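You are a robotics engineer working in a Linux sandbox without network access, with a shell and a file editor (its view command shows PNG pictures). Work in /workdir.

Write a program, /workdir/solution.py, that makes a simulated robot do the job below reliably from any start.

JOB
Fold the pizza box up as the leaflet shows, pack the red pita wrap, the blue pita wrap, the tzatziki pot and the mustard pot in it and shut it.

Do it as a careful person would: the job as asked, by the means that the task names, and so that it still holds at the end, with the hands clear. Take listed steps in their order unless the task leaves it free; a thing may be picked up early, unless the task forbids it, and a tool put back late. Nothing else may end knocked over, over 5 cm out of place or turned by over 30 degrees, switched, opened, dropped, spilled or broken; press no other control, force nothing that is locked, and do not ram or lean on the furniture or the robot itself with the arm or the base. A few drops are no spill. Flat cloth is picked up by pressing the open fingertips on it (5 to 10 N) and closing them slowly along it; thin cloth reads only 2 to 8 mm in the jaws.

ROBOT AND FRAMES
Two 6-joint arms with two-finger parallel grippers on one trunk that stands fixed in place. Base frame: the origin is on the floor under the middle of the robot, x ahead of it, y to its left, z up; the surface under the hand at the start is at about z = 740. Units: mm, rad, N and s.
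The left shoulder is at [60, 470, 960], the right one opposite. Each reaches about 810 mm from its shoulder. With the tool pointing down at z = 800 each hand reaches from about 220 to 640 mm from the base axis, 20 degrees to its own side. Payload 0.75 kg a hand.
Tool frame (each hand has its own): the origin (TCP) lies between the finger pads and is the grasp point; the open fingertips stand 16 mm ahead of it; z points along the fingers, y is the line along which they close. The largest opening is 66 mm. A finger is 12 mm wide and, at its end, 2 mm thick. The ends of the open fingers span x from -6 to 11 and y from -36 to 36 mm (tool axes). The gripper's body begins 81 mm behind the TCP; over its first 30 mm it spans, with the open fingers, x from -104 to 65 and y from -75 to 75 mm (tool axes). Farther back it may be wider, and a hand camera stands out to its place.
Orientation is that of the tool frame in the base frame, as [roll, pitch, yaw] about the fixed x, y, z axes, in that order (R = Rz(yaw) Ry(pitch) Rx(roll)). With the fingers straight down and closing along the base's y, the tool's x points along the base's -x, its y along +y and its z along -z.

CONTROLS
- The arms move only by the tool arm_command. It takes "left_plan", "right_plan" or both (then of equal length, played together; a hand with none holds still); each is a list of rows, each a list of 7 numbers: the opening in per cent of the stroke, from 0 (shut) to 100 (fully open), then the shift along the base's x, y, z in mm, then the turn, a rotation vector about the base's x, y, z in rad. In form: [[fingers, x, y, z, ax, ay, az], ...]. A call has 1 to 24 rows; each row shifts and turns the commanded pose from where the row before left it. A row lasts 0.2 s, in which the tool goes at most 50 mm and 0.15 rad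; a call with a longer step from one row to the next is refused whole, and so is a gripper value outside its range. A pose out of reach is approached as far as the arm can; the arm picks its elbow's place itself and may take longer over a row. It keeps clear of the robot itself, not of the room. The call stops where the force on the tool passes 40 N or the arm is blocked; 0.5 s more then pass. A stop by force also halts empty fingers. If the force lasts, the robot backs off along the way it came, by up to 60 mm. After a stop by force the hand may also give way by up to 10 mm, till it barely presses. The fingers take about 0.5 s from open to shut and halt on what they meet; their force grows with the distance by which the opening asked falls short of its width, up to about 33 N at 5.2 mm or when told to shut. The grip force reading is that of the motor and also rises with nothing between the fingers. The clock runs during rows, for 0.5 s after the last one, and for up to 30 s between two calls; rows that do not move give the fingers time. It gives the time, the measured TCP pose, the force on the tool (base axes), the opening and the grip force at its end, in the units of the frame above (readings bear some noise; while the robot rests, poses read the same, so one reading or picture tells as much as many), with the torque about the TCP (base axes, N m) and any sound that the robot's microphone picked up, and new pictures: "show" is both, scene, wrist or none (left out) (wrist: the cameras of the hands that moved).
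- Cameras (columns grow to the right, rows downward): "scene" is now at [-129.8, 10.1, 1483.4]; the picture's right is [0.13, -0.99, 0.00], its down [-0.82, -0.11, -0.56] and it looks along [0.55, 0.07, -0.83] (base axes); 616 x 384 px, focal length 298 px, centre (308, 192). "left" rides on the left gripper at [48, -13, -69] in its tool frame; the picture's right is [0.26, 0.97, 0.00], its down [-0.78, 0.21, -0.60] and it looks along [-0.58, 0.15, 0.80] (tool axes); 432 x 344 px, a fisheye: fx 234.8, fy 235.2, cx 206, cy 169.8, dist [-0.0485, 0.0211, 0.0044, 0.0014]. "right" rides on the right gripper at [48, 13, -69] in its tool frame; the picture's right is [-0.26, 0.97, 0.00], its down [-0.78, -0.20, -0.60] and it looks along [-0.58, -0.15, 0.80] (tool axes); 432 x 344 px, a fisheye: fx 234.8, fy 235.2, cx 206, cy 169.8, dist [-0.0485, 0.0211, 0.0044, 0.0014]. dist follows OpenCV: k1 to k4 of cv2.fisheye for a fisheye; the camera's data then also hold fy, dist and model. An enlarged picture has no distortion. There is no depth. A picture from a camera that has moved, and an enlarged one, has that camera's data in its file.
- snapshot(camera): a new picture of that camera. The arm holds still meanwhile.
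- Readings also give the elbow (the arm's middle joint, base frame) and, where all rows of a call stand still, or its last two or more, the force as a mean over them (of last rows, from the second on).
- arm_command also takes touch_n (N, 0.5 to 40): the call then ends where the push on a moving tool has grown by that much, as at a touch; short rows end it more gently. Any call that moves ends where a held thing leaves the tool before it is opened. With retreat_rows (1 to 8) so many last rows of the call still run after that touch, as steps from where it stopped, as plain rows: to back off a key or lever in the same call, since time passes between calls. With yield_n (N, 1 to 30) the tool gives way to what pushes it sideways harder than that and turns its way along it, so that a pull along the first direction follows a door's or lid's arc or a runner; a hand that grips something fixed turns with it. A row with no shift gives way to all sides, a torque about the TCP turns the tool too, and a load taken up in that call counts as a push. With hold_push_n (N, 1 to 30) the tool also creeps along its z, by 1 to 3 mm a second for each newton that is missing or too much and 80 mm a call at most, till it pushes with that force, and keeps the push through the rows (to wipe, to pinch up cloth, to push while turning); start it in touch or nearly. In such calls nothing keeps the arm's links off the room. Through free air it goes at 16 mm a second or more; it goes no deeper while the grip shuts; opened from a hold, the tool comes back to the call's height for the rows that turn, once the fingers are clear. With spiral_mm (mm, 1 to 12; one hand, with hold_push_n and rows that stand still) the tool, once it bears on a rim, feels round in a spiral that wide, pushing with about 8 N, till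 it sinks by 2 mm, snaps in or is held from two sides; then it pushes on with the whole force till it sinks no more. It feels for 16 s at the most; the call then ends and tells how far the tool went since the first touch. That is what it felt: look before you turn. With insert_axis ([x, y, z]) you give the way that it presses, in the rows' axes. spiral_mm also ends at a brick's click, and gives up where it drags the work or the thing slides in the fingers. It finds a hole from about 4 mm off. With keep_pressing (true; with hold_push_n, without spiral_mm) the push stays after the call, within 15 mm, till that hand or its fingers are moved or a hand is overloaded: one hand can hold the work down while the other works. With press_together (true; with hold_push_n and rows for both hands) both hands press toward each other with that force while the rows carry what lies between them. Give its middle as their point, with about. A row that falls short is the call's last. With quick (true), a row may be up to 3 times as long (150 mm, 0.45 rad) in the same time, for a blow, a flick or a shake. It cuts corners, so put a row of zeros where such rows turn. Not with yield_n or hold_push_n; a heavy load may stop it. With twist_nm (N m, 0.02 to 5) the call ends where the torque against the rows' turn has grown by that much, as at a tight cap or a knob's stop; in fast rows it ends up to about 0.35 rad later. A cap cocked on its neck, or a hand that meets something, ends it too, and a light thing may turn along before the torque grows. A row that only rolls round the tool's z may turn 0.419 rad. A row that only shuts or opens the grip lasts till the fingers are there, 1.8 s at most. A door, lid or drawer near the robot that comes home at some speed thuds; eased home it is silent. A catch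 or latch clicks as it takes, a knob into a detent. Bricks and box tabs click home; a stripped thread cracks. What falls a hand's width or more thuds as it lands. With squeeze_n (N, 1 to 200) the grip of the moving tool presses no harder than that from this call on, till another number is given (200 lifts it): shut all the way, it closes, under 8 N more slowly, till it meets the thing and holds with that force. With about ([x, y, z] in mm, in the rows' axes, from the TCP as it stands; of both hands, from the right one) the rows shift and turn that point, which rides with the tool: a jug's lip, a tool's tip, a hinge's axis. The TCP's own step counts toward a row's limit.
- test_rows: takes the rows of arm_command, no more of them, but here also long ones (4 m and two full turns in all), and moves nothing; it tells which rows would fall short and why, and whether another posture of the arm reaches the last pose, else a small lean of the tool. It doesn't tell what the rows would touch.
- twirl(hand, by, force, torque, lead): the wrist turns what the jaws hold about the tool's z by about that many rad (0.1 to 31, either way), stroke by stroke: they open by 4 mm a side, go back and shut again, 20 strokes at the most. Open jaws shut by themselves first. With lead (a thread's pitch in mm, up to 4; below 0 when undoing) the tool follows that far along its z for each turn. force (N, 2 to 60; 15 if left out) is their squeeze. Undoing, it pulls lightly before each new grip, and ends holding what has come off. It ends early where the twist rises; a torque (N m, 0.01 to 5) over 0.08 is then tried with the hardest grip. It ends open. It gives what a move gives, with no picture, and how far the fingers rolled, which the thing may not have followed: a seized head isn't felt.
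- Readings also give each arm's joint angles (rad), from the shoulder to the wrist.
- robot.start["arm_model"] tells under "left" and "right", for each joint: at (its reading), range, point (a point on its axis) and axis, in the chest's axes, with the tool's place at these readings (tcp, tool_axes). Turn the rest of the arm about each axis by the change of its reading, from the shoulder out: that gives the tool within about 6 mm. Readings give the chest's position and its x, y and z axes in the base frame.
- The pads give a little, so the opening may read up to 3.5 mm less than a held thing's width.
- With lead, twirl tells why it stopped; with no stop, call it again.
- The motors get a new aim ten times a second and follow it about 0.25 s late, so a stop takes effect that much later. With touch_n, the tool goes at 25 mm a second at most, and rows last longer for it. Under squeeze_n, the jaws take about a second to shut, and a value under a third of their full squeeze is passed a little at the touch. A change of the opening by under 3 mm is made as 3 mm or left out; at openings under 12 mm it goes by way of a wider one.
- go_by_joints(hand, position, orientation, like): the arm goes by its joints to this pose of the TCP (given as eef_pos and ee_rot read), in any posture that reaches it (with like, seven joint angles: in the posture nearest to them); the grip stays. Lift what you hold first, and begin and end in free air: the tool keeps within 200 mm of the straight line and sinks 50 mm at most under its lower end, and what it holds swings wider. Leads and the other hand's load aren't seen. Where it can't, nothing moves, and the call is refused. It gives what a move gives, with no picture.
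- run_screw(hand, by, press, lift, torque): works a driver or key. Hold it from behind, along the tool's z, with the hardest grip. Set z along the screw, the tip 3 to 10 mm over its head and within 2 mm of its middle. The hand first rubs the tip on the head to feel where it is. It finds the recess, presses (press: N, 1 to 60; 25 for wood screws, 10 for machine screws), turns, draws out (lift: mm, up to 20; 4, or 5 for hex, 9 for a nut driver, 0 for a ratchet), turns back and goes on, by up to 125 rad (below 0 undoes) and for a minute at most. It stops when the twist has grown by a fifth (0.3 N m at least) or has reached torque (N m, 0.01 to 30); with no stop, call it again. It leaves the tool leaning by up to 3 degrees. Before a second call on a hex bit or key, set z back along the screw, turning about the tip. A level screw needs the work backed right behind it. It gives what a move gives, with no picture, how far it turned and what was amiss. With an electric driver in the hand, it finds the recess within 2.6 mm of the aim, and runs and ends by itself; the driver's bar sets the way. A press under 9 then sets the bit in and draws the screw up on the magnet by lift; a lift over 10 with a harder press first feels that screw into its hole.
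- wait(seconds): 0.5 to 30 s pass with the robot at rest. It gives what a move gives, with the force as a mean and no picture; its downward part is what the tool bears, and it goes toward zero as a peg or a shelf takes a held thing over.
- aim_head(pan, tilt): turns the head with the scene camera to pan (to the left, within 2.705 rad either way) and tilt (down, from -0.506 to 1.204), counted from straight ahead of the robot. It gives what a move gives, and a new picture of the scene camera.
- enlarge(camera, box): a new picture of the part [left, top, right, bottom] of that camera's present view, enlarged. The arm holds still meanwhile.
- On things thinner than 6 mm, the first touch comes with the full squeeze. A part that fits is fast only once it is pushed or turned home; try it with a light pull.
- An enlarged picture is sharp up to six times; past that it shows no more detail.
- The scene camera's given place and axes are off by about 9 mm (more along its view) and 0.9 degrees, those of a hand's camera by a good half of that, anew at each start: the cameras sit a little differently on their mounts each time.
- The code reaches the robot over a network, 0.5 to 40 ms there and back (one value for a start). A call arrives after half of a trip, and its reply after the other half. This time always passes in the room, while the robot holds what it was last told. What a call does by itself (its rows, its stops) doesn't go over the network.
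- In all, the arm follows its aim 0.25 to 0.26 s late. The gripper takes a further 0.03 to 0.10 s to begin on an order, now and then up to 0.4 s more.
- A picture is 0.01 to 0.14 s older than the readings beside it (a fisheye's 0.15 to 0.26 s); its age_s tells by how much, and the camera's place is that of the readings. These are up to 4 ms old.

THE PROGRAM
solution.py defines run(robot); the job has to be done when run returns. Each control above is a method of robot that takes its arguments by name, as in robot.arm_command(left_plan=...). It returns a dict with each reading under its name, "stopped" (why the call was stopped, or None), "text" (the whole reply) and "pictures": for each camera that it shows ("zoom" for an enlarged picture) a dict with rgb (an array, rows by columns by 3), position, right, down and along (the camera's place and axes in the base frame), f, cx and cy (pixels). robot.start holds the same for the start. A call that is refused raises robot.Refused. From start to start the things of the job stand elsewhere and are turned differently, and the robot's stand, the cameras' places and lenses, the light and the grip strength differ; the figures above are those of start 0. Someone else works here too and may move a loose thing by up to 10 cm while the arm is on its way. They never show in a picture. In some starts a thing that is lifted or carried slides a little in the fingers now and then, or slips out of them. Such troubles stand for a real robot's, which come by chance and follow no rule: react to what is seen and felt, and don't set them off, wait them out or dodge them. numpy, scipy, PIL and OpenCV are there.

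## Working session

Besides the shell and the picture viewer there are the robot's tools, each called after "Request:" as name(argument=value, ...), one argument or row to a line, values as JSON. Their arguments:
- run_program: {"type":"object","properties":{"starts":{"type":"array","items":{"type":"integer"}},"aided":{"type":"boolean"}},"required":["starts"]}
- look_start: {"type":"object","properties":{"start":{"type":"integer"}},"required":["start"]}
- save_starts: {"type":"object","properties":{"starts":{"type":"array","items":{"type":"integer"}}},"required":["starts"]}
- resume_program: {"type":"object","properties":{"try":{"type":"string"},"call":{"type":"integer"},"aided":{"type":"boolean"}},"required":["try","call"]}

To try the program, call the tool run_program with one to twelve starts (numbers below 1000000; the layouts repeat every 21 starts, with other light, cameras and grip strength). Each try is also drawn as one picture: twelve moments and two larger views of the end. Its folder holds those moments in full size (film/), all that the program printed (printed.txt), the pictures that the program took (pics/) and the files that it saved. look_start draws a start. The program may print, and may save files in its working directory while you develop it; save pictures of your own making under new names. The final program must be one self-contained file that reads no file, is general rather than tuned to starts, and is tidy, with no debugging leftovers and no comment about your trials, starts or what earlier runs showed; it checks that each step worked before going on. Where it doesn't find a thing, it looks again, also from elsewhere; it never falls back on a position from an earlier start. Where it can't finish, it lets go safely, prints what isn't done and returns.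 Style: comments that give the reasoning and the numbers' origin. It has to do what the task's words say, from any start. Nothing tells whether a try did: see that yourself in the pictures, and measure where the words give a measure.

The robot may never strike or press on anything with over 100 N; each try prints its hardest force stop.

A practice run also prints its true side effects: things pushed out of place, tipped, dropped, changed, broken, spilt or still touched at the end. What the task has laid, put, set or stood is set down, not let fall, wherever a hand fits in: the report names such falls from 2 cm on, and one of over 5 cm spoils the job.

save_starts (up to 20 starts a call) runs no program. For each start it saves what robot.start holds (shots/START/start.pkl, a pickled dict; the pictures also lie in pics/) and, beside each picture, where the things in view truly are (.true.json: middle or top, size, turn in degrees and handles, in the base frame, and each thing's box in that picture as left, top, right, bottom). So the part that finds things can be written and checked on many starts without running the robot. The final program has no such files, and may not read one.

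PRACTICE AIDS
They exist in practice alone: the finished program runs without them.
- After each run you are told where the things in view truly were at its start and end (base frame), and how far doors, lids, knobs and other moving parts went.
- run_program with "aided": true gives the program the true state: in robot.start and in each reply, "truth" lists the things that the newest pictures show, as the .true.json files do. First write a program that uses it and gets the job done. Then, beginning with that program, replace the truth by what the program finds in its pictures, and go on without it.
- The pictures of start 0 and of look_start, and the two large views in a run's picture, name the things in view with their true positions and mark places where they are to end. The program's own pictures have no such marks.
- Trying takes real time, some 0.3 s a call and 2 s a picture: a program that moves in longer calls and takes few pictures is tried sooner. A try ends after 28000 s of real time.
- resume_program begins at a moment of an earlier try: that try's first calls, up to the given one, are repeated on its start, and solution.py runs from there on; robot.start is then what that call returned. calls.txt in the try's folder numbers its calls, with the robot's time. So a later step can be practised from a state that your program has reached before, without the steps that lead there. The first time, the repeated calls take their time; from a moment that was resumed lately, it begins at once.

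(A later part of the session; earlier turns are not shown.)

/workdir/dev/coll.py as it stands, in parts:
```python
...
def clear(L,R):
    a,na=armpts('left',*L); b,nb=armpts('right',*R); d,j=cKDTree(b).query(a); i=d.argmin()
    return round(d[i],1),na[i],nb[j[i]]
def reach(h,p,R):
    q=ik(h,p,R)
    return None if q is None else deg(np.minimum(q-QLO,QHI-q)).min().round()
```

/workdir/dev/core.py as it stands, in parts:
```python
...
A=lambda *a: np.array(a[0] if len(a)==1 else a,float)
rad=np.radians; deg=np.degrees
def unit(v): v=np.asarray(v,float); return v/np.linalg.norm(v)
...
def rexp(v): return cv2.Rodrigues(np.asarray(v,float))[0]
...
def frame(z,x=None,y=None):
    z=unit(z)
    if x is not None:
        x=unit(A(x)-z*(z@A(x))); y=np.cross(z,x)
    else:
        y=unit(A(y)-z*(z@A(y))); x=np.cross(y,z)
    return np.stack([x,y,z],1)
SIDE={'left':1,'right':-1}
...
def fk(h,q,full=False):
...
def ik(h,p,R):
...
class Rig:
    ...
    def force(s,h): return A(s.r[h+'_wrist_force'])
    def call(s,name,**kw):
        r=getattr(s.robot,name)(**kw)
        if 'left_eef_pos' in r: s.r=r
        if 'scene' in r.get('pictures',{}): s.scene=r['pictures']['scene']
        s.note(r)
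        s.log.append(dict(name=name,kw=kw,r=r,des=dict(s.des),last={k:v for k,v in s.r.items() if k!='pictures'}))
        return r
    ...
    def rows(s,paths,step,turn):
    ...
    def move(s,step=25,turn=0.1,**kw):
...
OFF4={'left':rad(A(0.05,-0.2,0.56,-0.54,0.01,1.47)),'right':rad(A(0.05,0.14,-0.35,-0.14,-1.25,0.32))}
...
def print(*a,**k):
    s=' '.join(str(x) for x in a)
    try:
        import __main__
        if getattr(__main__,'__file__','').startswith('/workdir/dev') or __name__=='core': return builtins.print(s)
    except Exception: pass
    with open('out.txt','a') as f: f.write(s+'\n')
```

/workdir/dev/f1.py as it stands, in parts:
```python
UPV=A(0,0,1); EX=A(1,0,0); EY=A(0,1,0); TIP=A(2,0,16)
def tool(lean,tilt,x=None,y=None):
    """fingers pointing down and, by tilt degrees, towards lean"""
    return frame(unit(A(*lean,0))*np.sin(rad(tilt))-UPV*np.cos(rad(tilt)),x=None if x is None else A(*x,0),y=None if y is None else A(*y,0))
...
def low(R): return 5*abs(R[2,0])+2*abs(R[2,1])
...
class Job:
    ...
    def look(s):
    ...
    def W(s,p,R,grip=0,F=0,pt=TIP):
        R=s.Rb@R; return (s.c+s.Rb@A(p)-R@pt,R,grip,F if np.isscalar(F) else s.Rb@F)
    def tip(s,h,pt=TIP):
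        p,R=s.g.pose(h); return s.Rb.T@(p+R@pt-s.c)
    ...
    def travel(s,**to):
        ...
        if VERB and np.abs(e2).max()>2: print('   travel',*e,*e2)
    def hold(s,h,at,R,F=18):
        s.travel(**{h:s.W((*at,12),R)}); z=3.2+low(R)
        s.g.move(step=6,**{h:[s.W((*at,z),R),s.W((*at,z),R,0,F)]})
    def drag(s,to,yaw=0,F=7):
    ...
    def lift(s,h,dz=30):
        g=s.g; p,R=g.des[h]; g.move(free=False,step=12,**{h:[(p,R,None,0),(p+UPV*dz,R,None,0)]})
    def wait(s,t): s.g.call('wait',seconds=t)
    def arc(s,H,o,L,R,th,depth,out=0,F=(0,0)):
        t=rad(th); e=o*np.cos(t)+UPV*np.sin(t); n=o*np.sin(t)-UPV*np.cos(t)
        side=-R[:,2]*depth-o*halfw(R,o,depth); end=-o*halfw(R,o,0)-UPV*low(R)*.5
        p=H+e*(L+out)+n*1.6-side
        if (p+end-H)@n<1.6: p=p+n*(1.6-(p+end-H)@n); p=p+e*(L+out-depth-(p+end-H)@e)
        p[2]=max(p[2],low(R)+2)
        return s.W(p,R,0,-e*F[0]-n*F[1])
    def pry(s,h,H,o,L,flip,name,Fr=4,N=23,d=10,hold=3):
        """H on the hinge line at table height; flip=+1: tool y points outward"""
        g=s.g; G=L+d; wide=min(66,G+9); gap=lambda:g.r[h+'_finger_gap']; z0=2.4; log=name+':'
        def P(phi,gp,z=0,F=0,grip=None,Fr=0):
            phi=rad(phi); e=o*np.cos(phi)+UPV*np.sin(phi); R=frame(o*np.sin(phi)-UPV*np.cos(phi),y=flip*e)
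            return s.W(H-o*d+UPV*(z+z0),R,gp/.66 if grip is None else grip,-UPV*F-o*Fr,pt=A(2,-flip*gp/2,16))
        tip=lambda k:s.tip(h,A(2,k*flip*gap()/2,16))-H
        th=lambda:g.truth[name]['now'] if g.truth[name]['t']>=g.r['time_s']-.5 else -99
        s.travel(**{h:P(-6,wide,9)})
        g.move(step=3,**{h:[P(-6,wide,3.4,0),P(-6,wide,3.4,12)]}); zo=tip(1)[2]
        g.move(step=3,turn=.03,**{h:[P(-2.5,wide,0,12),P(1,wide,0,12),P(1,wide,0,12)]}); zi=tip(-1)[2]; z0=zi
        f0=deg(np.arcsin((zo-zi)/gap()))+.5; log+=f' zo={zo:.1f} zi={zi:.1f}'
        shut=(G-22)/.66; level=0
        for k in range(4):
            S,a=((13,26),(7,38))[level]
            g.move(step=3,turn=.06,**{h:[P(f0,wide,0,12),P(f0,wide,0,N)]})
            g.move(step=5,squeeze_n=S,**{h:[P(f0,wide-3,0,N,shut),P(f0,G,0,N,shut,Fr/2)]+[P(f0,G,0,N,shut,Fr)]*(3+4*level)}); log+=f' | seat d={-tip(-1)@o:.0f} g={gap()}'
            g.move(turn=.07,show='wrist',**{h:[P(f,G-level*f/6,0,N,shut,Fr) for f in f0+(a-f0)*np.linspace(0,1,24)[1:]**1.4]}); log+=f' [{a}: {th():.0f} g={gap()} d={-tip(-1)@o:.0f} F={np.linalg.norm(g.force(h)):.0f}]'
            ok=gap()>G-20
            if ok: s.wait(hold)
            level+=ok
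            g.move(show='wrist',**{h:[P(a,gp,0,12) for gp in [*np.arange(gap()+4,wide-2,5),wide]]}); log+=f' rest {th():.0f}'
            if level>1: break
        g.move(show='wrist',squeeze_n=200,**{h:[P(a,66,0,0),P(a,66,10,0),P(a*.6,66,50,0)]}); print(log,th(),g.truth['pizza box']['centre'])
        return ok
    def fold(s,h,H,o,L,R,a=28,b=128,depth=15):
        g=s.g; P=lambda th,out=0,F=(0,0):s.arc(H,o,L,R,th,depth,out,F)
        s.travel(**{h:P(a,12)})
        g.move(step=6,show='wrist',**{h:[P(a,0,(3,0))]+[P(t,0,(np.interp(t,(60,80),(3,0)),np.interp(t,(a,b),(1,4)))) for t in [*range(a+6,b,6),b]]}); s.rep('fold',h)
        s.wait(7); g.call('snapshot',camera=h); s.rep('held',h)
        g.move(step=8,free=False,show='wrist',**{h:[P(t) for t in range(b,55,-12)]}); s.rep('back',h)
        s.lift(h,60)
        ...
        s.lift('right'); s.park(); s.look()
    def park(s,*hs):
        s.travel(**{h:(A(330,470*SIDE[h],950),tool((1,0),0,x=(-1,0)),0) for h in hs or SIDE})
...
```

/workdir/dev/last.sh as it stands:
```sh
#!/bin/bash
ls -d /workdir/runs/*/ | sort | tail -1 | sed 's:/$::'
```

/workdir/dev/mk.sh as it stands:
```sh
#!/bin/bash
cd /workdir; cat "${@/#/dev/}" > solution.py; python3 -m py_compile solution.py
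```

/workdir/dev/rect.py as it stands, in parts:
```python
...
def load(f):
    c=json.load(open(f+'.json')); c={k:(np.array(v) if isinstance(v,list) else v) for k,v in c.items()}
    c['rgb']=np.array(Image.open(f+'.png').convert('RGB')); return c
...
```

```bash
cd /workdir; python3 - <<'E'
s=open('dev/f1.py').read()
old=s[s.index("    def pry("):s.index("    def fold(")]
open('dev/old_pry.py','w').write(old)
new='''    def edge(s,H,o,L,flip,th,out=0,dz=0,E=0,T=0,N=0,phi=-7):
        t=rad(th); e=o*np.cos(t)+UPV*np.sin(t); u=UPV*np.cos(t)-o*np.sin(t); f=rad(phi)
        R=frame(o*np.sin(f)-UPV*np.cos(f),y=flip*(o*np.cos(f)+UPV*np.sin(f)))
        return s.W(H+UPV*(1.6+dz)+e*(L+out)-u*1.6,R,100,-e*E+u*T-UPV*N,pt=A(2,flip*33,16))
    def pry(s,h,H,o,L,flip,name,E=16,T=5,top=60,k=None):
        g=s.g; log=name+':'; P=lambda *a,**kw:s.edge(H,o,L,flip,*a,**kw)
        th=lambda:g.truth[name]['now'] if g.truth[name]['t']>=g.r['time_s']-.5 else -99
        def rep(tag):
            t=s.tip(h,A(2,flip*33,16))-H-UPV*1.6; F=s.Rb.T@g.force(h)
            return f' [{tag}: {th():.0f} tip r={np.hypot(t@o,t[2]):.1f} a={deg(np.arctan2(t[2],t@o)):.0f} F={F@o:.0f},{F[2]:.0f}]'
        s.travel(**{h:P(0,7,8)})
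        g.move(step=3,show='wrist',**{h:[P(0,7,0),P(0,7,0,N=7),P(0,0,0,N=7,E=5),P(0,0,0,N=7,E=E),P(0,0,0,N=7,E=E)]}); log+=rep('seat')
        g.move(step=3,show='wrist',**{h:[P(0,E=E,N=3),P(0,E=E)]+[P(a,E=E,T=T*min(1,a/12),phi=-7+a/6) for a in (2,4,6,8,10,12,15,18,21,24,27,30)]}); log+=rep(30)
        g.move(step=3,show='wrist',**{h:[P(a,E=E,T=T,phi=-7+a/6) for a in range(33,top+1,3)]}); log+=rep(top)
        s.wait(4); g.call('snapshot',camera=h); log+=rep('held')
        g.move(step=5,show='wrist',**{h:[P(a,E=E*.7,T=T*(a-top*.5)/top*2,phi=-7+a/6) for a in range(top-5,int(top*.55),-5)]+[P(top*.55),P(top*.55,12),P(top*.55,12,20)]}); log+=rep('off')
        print(log,g.truth['pizza box']['centre'])
'''
s=s.replace(old,new)
s=s.replace('''    def hold(s,h,at,R,F=18):
        s.travel(**{h:s.W((*at,12),R)}); z=3.2+low(R)
        s.g.move(step=6,**{h:[s.W((*at,z),R),s.W((*at,z),R,0,F)]})''','''    def hold(s,h,at,o=0*EX,F=25,Fr=6):
        R=tool((.3,-.95*SIDE[h]),35,x=(-.3,.95*SIDE[h]))
        s.travel(**{h:s.W((*at,12),R)}); z=3.2+low(R)
        s.g.move(step=6,**{h:[s.W((*at,z),R),s.W((*at,z),R,0,-UPV*F),s.W((*at,z),R,0,o*Fr-UPV*F)]})''')
open('dev/f1.py','w').write(s)
E
cat > dev/j.py <<'E'
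CASES=[('left',(-101.5,45),-EX,49.7,1,'right side',(-40,-65),16,5),('left',(101.5,45),EX,49.7,-1,'left side',(40,-65),16,5),
 ('left',(0,106.5),EY,104.5,1,'front wall',(0,30),12,3),('right',(0,-358.6),-EY,41.9,-1,'lid flap',(0,-240),16,5),
 ('right',(-97,-300),-EX,39.7,-1,'right lid wing',(-40,-190),16,5),('right',(97,-300),EX,39.7,1,'left lid wing',(40,-190),16,5)]
def job(g,j):
    j.park(); j.look()
    for h,H,o,L,flip,name,at,E,T in CASES:
        k='right' if h=='left' else 'left'
        j.hold(k,at,o); j.pry(h,A(*H,0),o,L,flip,name,E,T); j.lift(k); j.park(); j.look()
E
cat > dev/tp.py <<'E'
import sys; sys.path.insert(0,'/workdir/dev')
from coll import *
exec(open('/workdir/dev/f1.py').read()); exec(open('/workdir/dev/j.py').read())
j=Job(None); j.c=A(405,138,740); j.Rb=np.eye(3)
for h,H,o,L,flip,name,at,E,T in CASES:
    k='right' if h=='left' else 'left'; R=tool((.3,-.95*SIDE[k]),35,x=(-.3,.95*SIDE[k])); K=j.W((*at,5),R)
    out=[]
    for th in (0,60,120):
        P=j.edge(A(*H,0),o,L,flip,th,7,phi=min(0,-7+th/6)); a={h:(P[0],P[1],66),k:(K[0],K[1],0)}
        out.append((reach(h,*P[:2]),clear(a['left'],a['right'])[0]))
    print(name,reach(k,*K[:2]),A(out).ravel())
E
python3 dev/tp.py; dev/mk.sh core.py f1.py j.py
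```

```text
right side 20.0 [19.  44.3 36.  21.  42.  12.9]
left side 11.0 [10.  60.6 25.  36.2 34.  13.9]
front wall None [43.  63.4 51.   2.3 40.   0.8]
lid flap 12.0 [38.  46.1 40.   2.9 36.   0.6]
right lid wing 23.0 [20.  44.3 35.  15.1 40.  14.1]
left lid wing 15.0 [10.  56.7 23.  30.7 30.  15.2]
```

```bash
cd /workdir; sed -i "s/'front wall',(0,30)/'front wall',(-10,-25)/; s/'lid flap',(0,-240)/'lid flap',(0,-225)/" dev/j.py; python3 dev/tp.py; dev/mk.sh core.py f1.py j.py
```

```text
right side 20.0 [19.  44.3 36.  21.  42.  12.9]
left side 11.0 [10.  60.6 25.  36.2 34.  13.9]
front wall 11.0 [ 43.  115.   51.   47.5  40.    0.6]
lid flap 14.0 [38.  58.5 40.  13.2 36.   1.1]
right lid wing 23.0 [20.  44.3 35.  15.1 40.  14.1]
left lid wing 15.0 [10.  56.7 23.  30.7 30.  15.2]
```

Request:
resume_program(
  try="035_start4",
  call=15,
  aided=true,
)

```text
start 4: the program ran to its end; ended at 276 s after 99 calls; force stops 0; side effects: none; picture: runs/039_start4/film.png
truly, at the start (base frame, mm): pizza box middle [421.0, 130.0, 741.0], turned 180.0 degrees; red pita wrap middle [511.0, 491.0, 757.0], turned 43.0 degrees; pizza box inside top [421.0, 128.0, 743.0], turned 180.0 degrees; blue pita wrap middle [507.0, -371.0, 757.0], turned -161.0 degrees; tzatziki pot middle [343.0, 400.0, 756.0], turned -138.0 degrees; mustard pot middle [379.0, -352.0, 756.0], turned -132.0 degrees; pizza box right back ear middle [294.0, 0.0, 741.0], turned to 0.0 degrees (shut 90.0, open 0.0); pizza box back wall middle [420.0, -2.0, 741.0], turned to -0.0 degrees (shut 90.0, open 0.0); pizza box right lid wing middle [303.0, -130.0, 741.0], turned to 0.0 degrees (shut 90.0, open 0.0); pizza box lid middle [419.0, -128.0, 741.0], turned to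 0.0 degrees (shut 90.0, open 0.0); pizza box right side middle [295.0, 130.0, 741.0], turned to 0.0 degrees (shut 90.0, open 0.0); pizza box left back ear middle [546.0, -2.0, 741.0], turned to 0.0 degrees (shut 90.0, open 0.0); pizza box left lid wing middle [536.0, -132.0, 741.0], turned to 0.0 degrees (shut 90.0, open 0.0); pizza box right front ear middle [296.0, 263.0, 741.0], turned to -0.0 degrees (shut 90.0, open 0.0); pizza box lid flap middle [418.0, -249.0, 741.0], turned to 0.0 degrees (shut 90.0, open 0.0); pizza box front wall middle [422.0, 261.0, 741.0], turned to -0.0 degrees (shut 90.0, open 0.0)
truly, at the end (base frame, mm): pizza box middle [427.0, 141.0, 742.0], turned 172.0 degrees; red pita wrap middle [511.0, 491.0, 757.0], turned 43.0 degrees; pizza box inside top [427.0, 139.0, 743.0], turned 172.0 degrees; blue pita wrap middle [507.0, -371.0, 757.0], turned -161.0 degrees; tzatziki pot middle [343.0, 400.0, 756.0], turned -138.0 degrees; mustard pot middle [379.0, -352.0, 756.0], turned -132.0 degrees; pizza box right front ear middle [321.0, 289.0, 742.0], turned to 0.0 degrees (shut 90.0, open 0.0); pizza box inner wall middle [453.0, 325.0, 742.0], turned to -0.5 degrees (shut 90.0, open 0.0); pizza box wall top middle [449.0, 298.0, 742.0], turned to -0.4 degrees (shut 90.0, open 0.0); light bulb middle [200.0, 720.0, 1060.0], turned 90.0 degrees; pizza box front wall middle [445.0, 271.0, 742.0], turned to 0.4 degrees (shut 90.0, open 0.0); pizza box lid flap middle [375.0, -235.0, 742.0], turned to 0.2 degrees (shut 90.0, open 0.0); light bulb middle [120.0, 720.0, 1060.0], turned 90.0 degrees; pizza box right side middle [302.0, 158.0, 742.0], turned to 0.1 degrees (shut 90.0, open 0.0); pizza box left front ear middle [570.0, 255.0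, 742.0], turned to 0.0 degrees (shut 90.0, open 0.0); pizza box lid middle [392.0, -114.0, 741.0], turned to 0.0 degrees (shut 90.0, open 0.0)
truly, parts that move: pizza box right back ear turns from 90 (shut) to 0 (open) degrees: 0 at the start, 0 to 0.3 on the way, 0.2 at the end; pizza box back wall turns from 90 (shut) to 0 (open) degrees: -0 at the start, -0.2 to 0.3 on the way, -0 at the end; pizza box right lid wing turns from 90 (shut) to 0 (open) degrees: 0 at the start, 0 to 1.2 on the way, 1.1 at the end; pizza box lid turns from 90 (shut) to 0 (open) degrees: 0 at the start, -0.4 to 0.2 on the way, 0 at the end; pizza box right side turns from 90 (shut) to 0 (open) degrees: 0 at the start, 0 to 0.3 on the way, 0.1 at the end; pizza box left back ear turns from 90 (shut) to 0 (open) degrees: 0 at the start, 0 to 0.1 on the way, 0.1 at the end; pizza box left lid wing turns from 90 (shut) to 0 (open) degrees: 0 at the start, 0 to 8.7 on the way, 0.2 at the end; pizza box right front ear turns from 90 (shut) to 0 (open) degrees: -0 at the start, -0 to -0 on the way, 0 at the end
```

```bash
cd /workdir; cat $(dev/last.sh)/out.txt
```

```text
right side: [seat: 0 tip r=48.9 a=-1 F=13,1] [30: 0 tip r=38.4 a=44 F=1,-4] [60: 0 tip r=42.2 a=65 F=4,1] [held: 0 tip r=42.2 a=66 F=2,1] [off: 0 tip r=73.6 a=44 F=0,-3] [411.0, 133.0, 741.0]
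   travel [ 0.6 -1.   2.3] [ 0.2 -0.6 -1.7] [-0.1 -0.5 -0.8] [ 0.7 -0.7  2.1]
   travel [-1.   0.1 -2.7] [1.3 2.  2.2]
left side: [seat: 0 tip r=48.5 a=-3 F=11,9] [30: 10 tip r=36.4 a=11 F=21,-4] [60: 0 tip r=12.2 a=74 F=7,-2] [held: 0 tip r=13.0 a=77 F=6,-2] [off: 0 tip r=73.3 a=44 F=2,-2] [402.0, 130.0, 741.0]
   travel [-1.9 -0.7 -3.7] [-0.5  4.   5.2]
front wall: [seat: 0 tip r=102.8 a=-1 F=8,2] [30: 0 tip r=94.1 a=31 F=1,-5] [60: 0 tip r=95.5 a=60 F=3,1] [held: 0 tip r=95.3 a=60 F=2,0] [off: 0 tip r=128.1 a=39 F=0,-4] [403.0, 129.0, 741.0]
   travel [-0.2 -0.3 -1.6] [ 1.7 -2.5  3.4]
lid flap: [seat: 0 tip r=39.9 a=0 F=13,1] [30: 0 tip r=30.4 a=45 F=2,-2] [60: 0 tip r=31.5 a=61 F=3,-0] [held: 0 tip r=31.1 a=63 F=3,0] [off: 0 tip r=67.8 a=44 F=-1,-3] [402.0, 129.0, 742.0]
right lid wing: [seat: 1 tip r=33.8 a=1 F=13,0] [30: 1 tip r=29.2 a=55 F=1,-1] [60: 1 tip r=31.4 a=69 F=4,1] [held: 1 tip r=31.1 a=70 F=3,1] [off: 1 tip r=64.0 a=47 F=0,-4] [398.0, 132.0, 742.0]
   travel [-1.8 -2.   0.8] [-0.6 -2.3  2.2]
   travel [-0.5 -0.2 -0.8] [-2.7 -0.9 -1.7]
left lid wing: [seat: 0 tip r=42.9 a=-2 F=24,7] [30: 9 tip r=32.1 a=9 F=21,-5] [60: 0 tip r=6.6 a=89 F=5,-3] [held: 0 tip r=7.3 a=91 F=6,-2] [off: 0 tip r=70.9 a=46 F=7,-2] [426.0, 140.0, 742.0]
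```

```bash
cd /workdir; cat > dev/an1.py <<'E'
import sys; sys.path.insert(0,'/workdir/dev')
from core import *
for run in sys.argv[1:]:
  log=pickle.load(open(f'/workdir/runs/{run}_start4/log.pkl','rb')); print(run)
  for i,e in enumerate(log):
    k=e['kw']
    if e['name']=='arm_command' and 5<k.get('squeeze_n',200)<100 and 'show' not in k and k.get('squeeze_n')>=13:
        h='left' if 'left_plan' in k else 'right'; out=[]
        for e2 in log[i-3:i+2]:
            r=e2['last']; p,R=fk(h,ik(h,A(r[h+'_eef_pos']),Rot.from_euler('xyz',r[h+'_ee_rot']).as_matrix())+OFF4[h]); g=r[h+'_finger_gap']
            z=[(p+R@A(2,s*g/2,16))[2]-740 for s in (1,-1)]; out.append(f"{z[0]:.1f}/{z[1]:.1f} Fz={r[h+'_wrist_force'][2]:.0f} p={deg(R[2,0]):.1f}")
        print(i,h[0],' | '.join(out),g)
E
python3 dev/an1.py 036 037 038
```

```text
036
10 l 0.1/7.0 Fz=15 p=0.2 | 3.5/2.6 Fz=9 p=0.1 | 0.1/2.6 Fz=14 p=0.1 | 0.6/2.4 Fz=18 p=-0.1 | 11.3/2.3 Fz=25 p=-0.2 56.6
15 l 11.5/2.4 Fz=26 p=-0.2 | 12.6/2.6 Fz=16 p=0.2 | 0.2/2.4 Fz=14 p=0.2 | 0.5/2.4 Fz=17 p=0.1 | 11.1/2.4 Fz=23 p=-0.2 56.5
29 l -0.8/5.7 Fz=12 p=0.1 | 3.1/1.8 Fz=13 p=0.1 | -0.4/1.5 Fz=24 p=-0.3 | -0.2/1.5 Fz=24 p=-0.1 | 9.8/1.9 Fz=20 p=-0.0 52.6
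34 l 10.0/1.9 Fz=20 p=-0.0 | 11.3/1.6 Fz=28 p=0.1 | -1.2/1.6 Fz=28 p=0.2 | -1.0/1.6 Fz=28 p=0.3 | 9.6/2.0 Fz=21 p=-0.0 52.5
48 l -0.9/5.9 Fz=12 p=0.0 | 3.0/1.7 Fz=14 p=0.1 | -0.5/1.7 Fz=15 p=-0.0 | -0.3/1.7 Fz=18 p=0.1 | 10.9/1.8 Fz=24 p=-0.2 57.3
53 l 10.8/1.7 Fz=27 p=0.1 | 12.0/2.2 Fz=8 p=0.1 | -0.6/1.8 Fz=8 p=0.1 | -0.1/1.9 Fz=13 p=0.4 | 10.3/1.8 Fz=16 p=0.4 56.2
69 r 7.0/0.5 Fz=14 p=-0.2 | 3.2/3.6 Fz=8 p=-0.1 | 2.9/0.4 Fz=14 p=-0.2 | 3.1/1.0 Fz=18 p=0.1 | 3.4/10.5 Fz=25 p=0.2 47.5
74 r 3.3/10.6 Fz=27 p=0.2 | 3.3/11.9 Fz=15 p=0.1 | 3.2/0.7 Fz=14 p=-0.2 | 2.9/1.0 Fz=18 p=0.2 | 3.2/10.5 Fz=24 p=0.1 47.4
86 r 5.3/0.1 Fz=5 p=-0.3 | 2.8/4.2 Fz=12 p=-0.4 | 2.9/1.0 Fz=16 p=-0.2 | 2.8/1.4 Fz=17 p=-0.5 | 3.2/7.5 Fz=19 p=-0.1 27.4
90 r 3.2/7.5 Fz=19 p=-0.1 | 3.2/12.1 Fz=15 p=-0.2 | 2.9/1.0 Fz=15 p=-0.1 | 3.0/1.5 Fz=16 p=-0.1 | 2.9/9.4 Fz=22 p=-0.4 40.5
102 r 6.9/0.6 Fz=9 p=0.3 | 2.6/2.7 Fz=14 p=0.2 | 3.0/0.7 Fz=24 p=-0.0 | 3.0/0.8 Fz=22 p=0.3 | 3.2/10.8 Fz=18 p=0.1 54.1
107 r 3.2/10.9 Fz=19 p=0.2 | 3.1/10.2 Fz=34 p=0.5 | 3.3/0.4 Fz=29 p=0.7 | 3.0/1.0 Fz=25 p=0.2 | 3.1/10.2 Fz=20 p=0.3 49.6
037
10 l 0.1/6.8 Fz=12 p=-0.1 | 3.5/2.5 Fz=6 p=-0.1 | 0.3/2.5 Fz=19 p=-0.3 | 0.5/2.4 Fz=16 p=-0.3 | 16.7/2.6 Fz=22 p=-0.5 59.4
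31 l -0.9/5.7 Fz=9 p=-0.0 | 3.0/1.8 Fz=13 p=-0.0 | -0.2/1.7 Fz=17 p=-0.0 | -0.6/1.7 Fz=21 p=0.1 | 9.9/2.0 Fz=21 p=0.4 36.3
35 l 9.9/2.0 Fz=21 p=0.4 | 17.3/2.0 Fz=19 p=0.3 | -0.9/1.8 Fz=18 p=0.1 | -0.7/1.6 Fz=25 p=0.1 | 13.0/2.2 Fz=17 p=0.0 46.7
55 l -0.7/5.8 Fz=6 p=0.1 | 3.0/1.7 Fz=10 p=0.4 | -0.3/1.5 Fz=22 p=0.2 | -0.2/1.6 Fz=18 p=0.4 | 15.5/1.9 Fz=22 p=0.5 55.8
74 r 7.4/0.5 Fz=13 p=-0.1 | 3.1/4.0 Fz=8 p=-0.2 | 3.0/1.0 Fz=19 p=0.1 | 3.1/1.3 Fz=18 p=0.1 | 3.5/16.5 Fz=22 p=0.2 53.4
93 r 6.7/0.2 Fz=8 p=-0.1 | 3.0/4.4 Fz=10 p=-0.1 | 2.9/0.9 Fz=20 p=-0.3 | 2.9/1.3 Fz=17 p=-0.3 | 3.2/12.0 Fz=17 p=0.0 37.0
110 r 7.5/0.5 Fz=13 p=0.3 | 3.0/3.6 Fz=13 p=-0.1 | 2.8/0.8 Fz=18 p=0.1 | 3.0/0.8 Fz=23 p=-0.0 | 3.6/17.3 Fz=19 p=-0.2 60.0
038
10 l -0.1/6.7 Fz=18 p=-0.2 | 3.5/2.5 Fz=10 p=0.2 | 0.4/2.4 Fz=20 p=0.1 | 0.4/2.2 Fz=16 p=0.2 | 20.9/2.9 Fz=18 p=0.1 41.4
27 l -0.9/6.2 Fz=13 p=0.3 | 2.5/1.7 Fz=14 p=-0.0 | -0.6/1.7 Fz=19 p=0.1 | -0.3/1.6 Fz=22 p=-0.0 | 17.6/2.6 Fz=16 p=0.3 35.5
31 l 17.6/2.6 Fz=16 p=0.3 | 31.1/2.5 Fz=19 p=0.0 | -0.7/1.6 Fz=22 p=0.2 | -0.8/1.6 Fz=23 p=0.3 | 22.7/2.8 Fz=15 p=-0.1 45.9
48 l -0.8/5.8 Fz=9 p=0.5 | 2.6/1.7 Fz=14 p=0.8 | -0.4/1.5 Fz=25 p=0.5 | -0.2/1.6 Fz=22 p=0.5 | 25.4/2.4 Fz=23 p=0.9 51.4
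66 r 7.1/0.5 Fz=14 p=0.4 | 3.1/4.3 Fz=13 p=0.3 | 3.3/1.4 Fz=23 p=0.2 | 3.0/1.3 Fz=22 p=0.1 | 3.5/18.3 Fz=16 p=0.1 34.2
70 r 3.5/18.3 Fz=16 p=0.1 | 3.6/32.4 Fz=6 p=-0.1 | 3.1/1.1 Fz=18 p=-0.3 | 3.0/1.1 Fz=19 p=-0.2 | 4.1/23.8 Fz=21 p=0.3 44.2
89 r 7.0/0.2 Fz=18 p=0.1 | 2.9/3.8 Fz=15 p=0.1 | 2.9/0.8 Fz=21 p=-0.0 | 2.9/0.9 Fz=16 p=0.1 | 3.6/17.7 Fz=16 p=0.2 33.4
93 r 3.6/17.7 Fz=16 p=0.2 | 3.3/30.7 Fz=8 p=0.2 | 2.7/0.1 Fz=20 p=0.4 | 2.9/0.9 Fz=16 p=0.2 | 3.5/17.7 Fz=17 p=0.1 33.6
97 r 3.5/17.7 Fz=17 p=0.1 | 3.5/30.9 Fz=7 p=0.4 | 2.7/0.1 Fz=18 p=0.3 | 3.0/1.0 Fz=15 p=0.2 | 3.5/17.6 Fz=16 p=-0.1 33.0
101 r 3.5/17.6 Fz=16 p=-0.1 | 3.7/30.7 Fz=7 p=0.4 | 2.8/0.4 Fz=22 p=0.3 | 3.1/1.1 Fz=14 p=0.2 | 3.4/17.7 Fz=17 p=-0.1 33.4
112 r 7.0/0.4 Fz=12 p=0.0 | 3.1/4.1 Fz=8 p=-0.3 | 3.1/0.9 Fz=18 p=-0.2 | 2.8/0.7 Fz=23 p=-0.4 | 3.8/17.9 Fz=19 p=0.4 33.8
116 r 3.8/17.9 Fz=19 p=0.4 | 3.8/30.7 Fz=20 p=0.5 | 2.9/0.3 Fz=20 p=0.0 | 2.7/0.5 Fz=23 p=0.0 | 4.4/20.0 Fz=14 p=-0.1 36.5
```

```bash
cd /workdir; python3 - <<'E'
s=open('dev/f1.py').read()
old=s[s.index("    def edge("):s.index("    def fold(")]
new='''    def pry(s,h,H,o,L,flip,name,Fr=6,N=23,d=10,hold=3):
        """H on the hinge line at table height; flip=+1: tool y points outward"""
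        g=s.g; G=L+d; wide=min(66,G+9); gap=lambda:g.r[h+'_finger_gap']; z0=2.4; log=name+':'
        def P(phi,gp,z=0,F=0,grip=None,Fr=0):
            phi=rad(phi); e=o*np.cos(phi)+UPV*np.sin(phi); R=frame(o*np.sin(phi)-UPV*np.cos(phi),y=flip*e)
            return s.W(H-o*d+UPV*(z+z0),R,gp/.66 if grip is None else grip,-UPV*F-o*Fr,pt=A(2,-flip*gp/2,16))
        tip=lambda k:s.tip(h,A(2,k*flip*gap()/2,16))-H
        th=lambda:g.truth[name]['now'] if g.truth[name]['t']>=g.r['time_s']-.5 else -99
        s.travel(**{h:P(-6,wide,9)})
        g.move(step=3,**{h:[P(-6,wide,3.4,0),P(-6,wide,3.4,14)]}); zo=tip(1)[2]
        g.move(step=3,turn=.03,**{h:[P(-2.5,wide,0,14),P(0,wide,0,14),P(0,wide,0,14)]}); zi=tip(-1)[2]; z0=zi
        f0=deg(np.arcsin((zo-zi)/G))-.2; log+=f' zo={zo:.1f} zi={zi:.1f}'
        shut=(G-22)/.66; level=0
        for k in range(5):
            S,a,n=((11,22,9),(7,38,16))[level]
            g.move(step=3,turn=.06,**{h:[P(f0,wide,0,12),P(f0,wide,0,N)]})
            g.move(step=5,squeeze_n=S,**{h:[P(f0,wide-3,0,N,shut),P(f0,G,0,N,shut,Fr/2)]+[P(f0,G,0,N,shut,Fr)]*(3+4*level)}); log+=f' | seat d={-tip(-1)@o:.0f} g={gap()}'
            for i in range(4):
                eo,ei=tip(1)[2]-zo,tip(-1)[2]-zi; log+=f' {eo:.1f}/{ei:.1f}'
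                if level or (eo<.15 and ei<.25): break
                f0-=np.clip(deg((eo-ei)/G)*1.3,-.7,.7); g.move(**{h:[P(f0,G,0,N,shut,Fr)]*2})
            g.move(turn=.07,show='wrist',**{h:[P(f,G-level*f/6,0,N,shut,Fr) for f in np.linspace(f0,a,n+1)[1:]]}); log+=f' [{a}: {th():.0f} g={gap()} d={-tip(-1)@o:.0f} F={np.linalg.norm(g.force(h)):.0f}]'
            ok=gap()>G-20
            if ok: s.wait(hold)
            level+=ok
            g.move(show='wrist',**{h:[P(a,gp,0,12) for gp in [*np.arange(gap()+4,wide-2,5),wide]]}); log+=f' rest {th():.0f}'
            if level>1: break
        g.move(show='wrist',squeeze_n=200,**{h:[P(a,66,0,0),P(a,66,10,0),P(a*.6,66,50,0)]}); print(log,th(),g.truth['pizza box']['centre'])
        return ok
'''
s=s.replace(old,new)
open('dev/f1.py','w').write(s)
E
cat > dev/j.py <<'E'
def job(g,j):
    j.park(); j.look()
    j.pry('left',A(-101.5,0,0),-EX,49.7,1,'right side'); j.look()
    j.pry('left',A(101.5,45,0),EX,49.7,1,'left side',d=8); j.look()
    j.pry('left',A(0,155.7,0),EY,55.3,1,'wall top',d=4); j.park('left'); j.look()
    j.pry('right',A(0,-358.6,0),-EY,41.9,-1,'lid flap',d=12); j.look()
    j.pry('right',A(-97,-275,0),-EX,39.7,-1,'right lid wing',d=12); j.look()
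    j.pry('right',A(97,-290,0),EX,39.7,-1,'left lid wing',d=12); j.park(); j.look()
E
dev/mk.sh core.py f1.py j.py
```

```text
(no output)
```

Request:
resume_program(
  try="035_start4",
  call=15,
  aided=true,
)

```text
start 4: the program ran to its end; ended at 263 s after 108 calls; force stops 0; side effects: none; picture: runs/040_start4/film.png
truly, at the start (base frame, mm): pizza box middle [421.0, 130.0, 741.0], turned 180.0 degrees; red pita wrap middle [511.0, 491.0, 757.0], turned 43.0 degrees; pizza box inside top [421.0, 128.0, 743.0], turned 180.0 degrees; blue pita wrap middle [507.0, -371.0, 757.0], turned -161.0 degrees; tzatziki pot middle [343.0, 400.0, 756.0], turned -138.0 degrees; mustard pot middle [379.0, -352.0, 756.0], turned -132.0 degrees; pizza box right back ear middle [294.0, 0.0, 741.0], turned to 0.0 degrees (shut 90.0, open 0.0); pizza box back wall middle [420.0, -2.0, 741.0], turned to -0.0 degrees (shut 90.0, open 0.0); pizza box right lid wing middle [303.0, -130.0, 741.0], turned to 0.0 degrees (shut 90.0, open 0.0); pizza box lid middle [419.0, -128.0, 741.0], turned to 0.0 degrees (shut 90.0, open 0.0); pizza box right side middle [295.0, 130.0, 741.0], turned to 0.0 degrees (shut 90.0, open 0.0); pizza box left back ear middle [546.0, -2.0, 741.0], turned to 0.0 degrees (shut 90.0, open 0.0); pizza box left lid wing middle [536.0, -132.0, 741.0], turned to 0.0 degrees (shut 90.0, open 0.0); pizza box right front ear middle [296.0, 263.0, 741.0], turned to -0.0 degrees (shut 90.0, open 0.0); pizza box lid flap middle [418.0, -249.0, 741.0], turned to 0.0 degrees (shut 90.0, open 0.0); pizza box front wall middle [422.0, 261.0, 741.0], turned to -0.0 degrees (shut 90.0, open 0.0)
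truly, at the end (base frame, mm): pizza box middle [398.0, 145.0, 742.0], turned 179.0 degrees; red pita wrap middle [511.0, 491.0, 757.0], turned 43.0 degrees; pizza box inside top [398.0, 143.0, 743.0], turned 179.0 degrees; blue pita wrap middle [507.0, -371.0, 757.0], turned -161.0 degrees; tzatziki pot middle [343.0, 400.0, 756.0], turned -138.0 degrees; mustard pot middle [379.0, -352.0, 756.0], turned -132.0 degrees; pizza box inner wall middle [400.0, 330.0, 749.0], turned to 12.4 degrees (shut 90.0, open 0.0); pizza box wall top middle [400.0, 304.0, 742.0], turned to 4.8 degrees (shut 90.0, open 0.0); pizza box right front ear middle [278.0, 278.0, 755.0], turned to -0.0 degrees (shut 90.0, open 0.0); pizza box front wall middle [400.0, 276.0, 741.0], turned to -0.0 degrees (shut 90.0, open 0.0); light bulb middle [200.0, 720.0, 1060.0], turned 90.0 degrees; pizza box lid flap middle [394.0, -231.0, 752.0], turned to 31.4 degrees (shut 90.0, open 0.0); pizza box left front ear middle [524.0, 276.0, 751.0], turned to 0.0 degrees (shut 90.0, open 0.0); light bulb middle [120.0, 720.0, 1060.0], turned 90.0 degrees; pizza box right side middle [276.0, 146.0, 755.0], turned to 33.3 degrees (shut 90.0, open 0.0); pizza box right lid wing middle [280.0, -115.0, 748.0], turned to 19.4 degrees (shut 90.0, open 0.0)
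truly, parts that move: pizza box right back ear turns from 90 (shut) to 0 (open) degrees: 0 at the start, 0 to 0.1 on the way, 0 at the end; pizza box back wall turns from 90 (shut) to 0 (open) degrees: -0 at the start, -0.1 to 0.1 on the way, -0 at the end; pizza box right lid wing turns from 90 (shut) to 0 (open) degrees: 0 at the start, 0 to 42.4 on the way, 19.4 at the end; pizza box lid turns from 90 (shut) to 0 (open) degrees: 0 at the start, 0 to 0.1 on the way, 0 at the end; pizza box right side turns from 90 (shut) to 0 (open) degrees: 0 at the start, 0 to 63.8 on the way, 33.3 at the end; pizza box left back ear turns from 90 (shut) to 0 (open) degrees: 0 at the start, 0 to 0.2 on the way, 0.1 at the end; pizza box left lid wing turns from 90 (shut) to 0 (open) degrees: 0 at the start, 0 to 62.8 on the way, 33.4 at the end; pizza box right front ear turns from 90 (shut) to 0 (open) degrees: -0 at the start, -0 to -0 on the way, -0 at the end
```

```bash
cd /workdir; cat $(dev/last.sh)/out.txt
```

```text
right side: zo=0.0 zi=2.4 | seat d=8 g=60.2 -0.3/-0.1 [22: 31 g=57.9 d=8 F=22] rest 12 | seat d=7 g=58.1 -0.4/-0.2 [38: 64 g=51.4 d=8 F=26] rest 34 33.7 [409.0, 138.0, 742.0]
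   travel [1.5 0.2 1.7] [-0.2  2.  -2. ]
left side: zo=-0.7 zi=1.8 | seat d=9 g=55.7 -0.1/0.1 [22: 27 g=52.8 d=12 F=21] rest 10 | seat d=8 g=54.1 -0.6/-0.5 [38: 47 g=46.1 d=12 F=21] rest 23 22.7 [399.0, 137.0, 741.0]
   travel [-2.9 -1.7 -0. ] [-3.   0.1 -0.5]
wall top: zo=-0.8 zi=1.5 | seat d=4 g=57.4 -0.0/0.1 [22: 15 g=56.0 d=4 F=25] rest 1 | seat d=4 g=57.3 -0.1/0.1 [38: 17 g=53.8 d=4 F=27] rest 5 4.8 [400.0, 136.0, 742.0]
lid flap: zo=0.5 zi=3.3 | seat d=6 g=53.3 -0.1/-0.3 [22: 30 g=46.6 d=6 F=26] rest 12 | seat d=6 g=45.0 -0.1/-0.3 [38: 60 g=40.5 d=6 F=25] rest 32 31.4 [401.0, 141.0, 742.0]
right lid wing: zo=0.2 zi=3.1 | seat d=6 g=42.7 0.1/-0.3 [22: 27 g=41.4 d=6 F=23] rest 10 | seat d=8 g=55.7 -0.4/-0.5 [38: 42 g=38.9 d=8 F=22] rest 20 19.5 [407.0, 144.0, 742.0]
left lid wing: zo=0.5 zi=3.0 | seat d=12 g=55.5 -0.1/-0.1 [22: 33 g=52.8 d=19 F=24] rest 14 | seat d=12 g=51.5 -0.2/-0.2 [38: 63 g=42.6 d=17 F=21] rest 33 33.4 [398.0, 145.0, 742.0]
```

```bash
cd /workdir; cat > dev/box.py <<'E'
UPV=A(0,0,1); EX=A(1,0,0); EY=A(0,1,0); TIP=A(2,0,16); CARD=3.2
def _both(half): return half+[(-x,y) for x,y in half[::-1]]
PANELS={'base':(None,(0,0),(0,1),_both([(100,105),(100,-105)])),
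 'front wall':('base',(0,106.5),(0,1),_both([(103,157.3),(103,108)])),
 'wall top':('front wall',(0,155.7),(0,1),_both([(99.6,162.4),(99.8,157.3)])),
 'inner wall':('wall top',(0,162.4),(0,1),_both([(40,211),(41,214),(73,214),(74,211),(96.5,211),(99.6,162.4)])),
 'back wall':('base',(0,-106.5),(0,-1),_both([(103,-108),(103,-157.3)])),
 'lid':('back wall',(0,-155.6),(0,-1),_both([(98.3,-157.3),(98.3,-360.3)])),
 'lid flap':('lid',(0,-358.6),(0,-1),_both([(91.5,-360.3),(80.5,-400.5)]))}
for _n,_s in (('left',1),('right',-1)):
    _m=lambda P:[(_s*x,y) for x,y in P][::_s]
    PANELS[_n+' side']=('base',(_s*101.5,0),(_s,0),_m([(151.2,105),(151.2,-105),(103,-105),(103,105)]))
    PANELS[_n+' front ear']=(_n+' side',(_s*127,103.3),(0,1),_m([(105,164.5),(140.5,164.5),(149.7,144),(149.7,105),(104.7,105)]))
    PANELS[_n+' back ear']=(_n+' side',(_s*127,-103.3),(0,-1),_m([(149.7,-105),(149.7,-141),(140.5,-161),(104.5,-161),(104.7,-105)]))
    PANELS[_n+' lid wing']=('lid',(_s*97,-270),(_s,0),_m([(98.3,-163),(108,-167),(119,-178),(129,-193),(136.7,-208),(136.7,-337.5),(98.3,-352)]))
def place(name,ang):
    parent,H,o,_=PANELS[name]
    if parent is None: return np.eye(3),np.zeros(3)
    R0,t0=place(parent,ang); H=A(*H,CARD/2); R=rexp(np.cross(A(*o,0),UPV)*rad(ang.get(name,0)))
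    return R0@R,R0@(H-R@H)+t0
def finger(k=0,gap=0):
    """points on the edges of the shut pair of fingers (k=0) or of one finger, in tool axes"""
    s=np.arange(0,60,1.5); t=2+.39*s
    ys=(-t,t) if k==0 else (k*gap/2+0*t,k*(gap/2+t))
    return np.vstack([np.c_[2+a*(5+.3*s),y,16-s] for a in (-1,0,1) for y in ys])
def against(name,ang,at,R,k=0,gap=0,off=0,face=-1):
    """TCP at which the finger's tip is over the flat point at, with the finger touching the panel's face"""
    Rp,t=place(name,ang); poly=A(PANELS[name][3]); o=A(*PANELS[name][2],0); pts=finger(k,gap)@R.T; tip=R@A(2,k*gap/2,16)
    for out in np.arange(0,60,1.):
        p=Rp@(A(*at,0)+o*out)+t-tip; f=(pts+p-t)@Rp
        m=((f[:,:2]>poly.min(0)-1)&(f[:,:2]<poly.max(0)+1)).all(1)
        if not m.any(): break
        q=p+Rp[:,2]*(-f[m,2].max()-off if face<0 else CARD-f[m,2].min()+off)
        if (pts+q)[:,2].min()>4: break
    return q,Rp[:,2]*-face
E
python3 - <<'E'
s=open('/workdir/dev/f1.py').read()
s=s.replace("UPV=A(0,0,1); EX=A(1,0,0); EY=A(0,1,0); TIP=A(2,0,16)\n","")
s=s.replace(s[s.index("    def arc("):s.index("    def pry(")],"")
old=s[s.index("    def fold("):s.index("    def park(")]
new='''    def on(s,name,ang,at,R,F=0,k=0,gap=0,off=0,face=-1):
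        p,n=against(name,ang,at,R,k,gap,off,face); return s.W(p,R,gap/.66,n*F,pt=np.zeros(3))
    def stroke(s,h,name,at,R,a,b,F,ang={},hold=7,back=None):
        g=s.g; P=lambda th,F=0,off=0:s.on(name,{**ang,name:th},at,R,F,off=off)
        p,n=against(name,{**ang,name:a},at,R); out=unit(A(-n[0],-n[1],0)); p0=s.W(p+out*14,R,pt=np.zeros(3))
        s.travel(**{h:p0})
        g.move(step=6,show='wrist',**{h:[P(t,F*np.interp(t,(a,a+20,b),(.3,.7,1))) for t in [*range(a,b,6),b]]}); s.rep('fold',h)
        s.wait(hold); g.call('snapshot',camera=h); s.rep('held',h)
        g.move(step=8,show='wrist',**{h:[P(t) for t in range(b,back or int(b*.45),-12)]}); s.rep('back',h)
        s.lift(h,60)
    def sides(s):
        for n,sg,Y,d in (('right side',-1,0,10),('left side',1,45,8)):
            s.pry('left',A(sg*101.5,Y,0),sg*EX,49.7,1,n,d=d); s.park('left'); s.look()
        s.hold('right',(0,-80),F=20,Fr=0); s.look()
        for n,sg,R in (('right side',-1,tool((0,-1),15,x=(-1,0))),('left side',1,tool((0,-1),25,x=(1,0)))):
            s.stroke('left',n,(sg*136,25),R,20,128,4); s.look()
    def ears(s):
        ang={'left side':80,'right side':80}
        for n,sg in (('right',-1),('left',1)):
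            s.stroke('left',n+' front ear',(sg*128,143),tool((.7,-.7),10,x=(-.7,.7)),0,135,1.5,ang)
        s.lift('right'); s.park('right'); s.hold('left',(0,50),F=20,Fr=0); s.look()
        for n,sg in (('right',-1),('left',1)):
            s.stroke('right',n+' back ear',(sg*128,-141),tool((.7,.7),(10,28)[sg>0],x=(-.7,-.7)),0,148,1.5,ang)
        s.lift('left'); s.park(); s.look()
'''
s=s.replace(old,new)
s=s.replace('''Fr)]*(3+4*level)}); log+=''','''Fr)]*3})
            for i in range(4):
                if g.r[h+'_grip_force']>S*.55: break
                s.wait(.5)
            log+=''')
open('/workdir/dev/f1.py','w').write(s)
E
cat > dev/j.py <<'E'
def job(g,j):
    j.park(); j.look(); j.sides(); j.ears(); g.zoom(j.c+A(0,0,20),60)
E
cat > dev/mock.py <<'E'
"""dry run of solution.py on a perfect fake robot: reach and hand-to-hand clearance"""
import sys; sys.path.insert(0,'/workdir/dev')
from coll import *
import types
src=open('/workdir/solution.py').read(); ns={'__name__':'core'}; exec(src,ns)
class G(ns['Rig']):
    def __init__(s):
        s.r={'time_s':0}; s.log=[]; s.truth={}; s.play={h:np.zeros(6) for h in SIDE}; s.ff={h:np.zeros(3) for h in SIDE}; s.cg={h:0 for h in SIDE}; s.off={h:np.zeros(6) for h in SIDE}
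        s.des={h:(A(330,470*SIDE[h],950),frame([0,0,-1],x=[-1,0,0])) for h in SIDE}; s.C=dict(s.des); s.worst=(99,)
    def pose(s,h): return s.des[h]
    def force(s,h): return s.ff[h]
    def call(s,*a,**k): return {'stopped':None,'text':''}
    def zoom(s,*a): pass
    def angles(s,tag=''):
        print('   ',tag[:40],'clear',s.worst); s.worst=(99,)
    def move(s,step=25,turn=.1,**kw):
        paths={h:(kw[h] if isinstance(kw[h],list) else [kw[h]]) for h in SIDE if h in kw}
        for i in range(max(map(len,paths.values()))):
            s.rows({h:[p[min(i,len(p)-1)]] for h,p in paths.items()},step,turn)
            s.worst=min(s.worst,clear(*[(*s.des[h],s.cg[h]*.66) for h in SIDE]))
        for h in paths: s.r[h+'_finger_gap']=s.cg[h]*.66; s.r[h+'_grip_force']=20
        return {'stopped':None,'text':''}
g=G(); j=ns['Job'](g)
def look(): j.c=A(405,138,740); j.Rb=np.eye(3)
j.look=look; j.pry=lambda *a,**k:True
ns['job'](g,j); g.angles('end')
E
dev/mk.sh core.py box.py f1.py j.py; python3 dev/mock.py
```

```text
    fold #0 tip=[-84.9  25.   32.4] F=[ 3.2  clear (np.float64(44.5), np.str_('bar'), np.str_('d405'))
    held #0 tip=[-84.9  25.   32.4] F=[ 3.2  clear (99,)
    back #0 tip=[-134.3   25.    25.6] F=[0. clear (np.float64(44.5), np.str_('bar'), np.str_('d405'))
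    fold #0 tip=[85.  25.  32.5] F=[-3.2  0. clear (np.float64(17.9), np.str_('finger-1'), np.str_('d405'))
    held #0 tip=[85.  25.  32.5] F=[-3.2  0. clear (99,)
    back #0 tip=[136.1  25.   24.8] F=[0. 0. clear (np.float64(55.5), np.str_('bar'), np.str_('d405'))
    fold #0 tip=[-72.   81.8  33.7] F=[-1.   clear (np.float64(40.2), np.str_('d405'), np.str_('d405'))
    held #0 tip=[-72.   81.8  33.7] F=[-1.   clear (99,)
    back #0 tip=[-77.4 133.5  32.8] F=[0. 0. clear (np.float64(40.2), np.str_('d405'), np.str_('d405'))
    fold #0 tip=[74.  79.7 33.4] F=[ 1.  -1. clear (np.float64(70.4), np.str_('bar'), np.str_('d405'))
    held #0 tip=[74.  79.7 33.4] F=[ 1.  -1. clear (99,)
    back #0 tip=[ 78.1 135.   32.6] F=[0. 0. clear (np.float64(70.4), np.str_('bar'), np.str_('d405'))
    fold #0 tip=[-76.5 -77.6  32.9] F=[-1.3  clear (np.float64(13.3), np.str_('d405'), np.str_('d405'))
    held #0 tip=[-76.5 -77.6  32.9] F=[-1.3  clear (99,)
    back #0 tip=[ -73.5 -126.2   33.5] F=[0. clear (np.float64(13.3), np.str_('d405'), np.str_('d405'))
    fold #0 tip=[ 81.5 -74.5  32. ] F=[ 1.3  clear (np.float64(54.6), np.str_('d405'), np.str_('d405'))
    held #0 tip=[ 81.5 -74.5  32. ] F=[ 1.3  clear (99,)
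    back #0 tip=[  72.8 -123.5   33.6] F=[0. clear (np.float64(56.7), np.str_('d405'), np.str_('bar'))
    end clear (np.float64(93.2), np.str_('d405'), np.str_('bar'))
```

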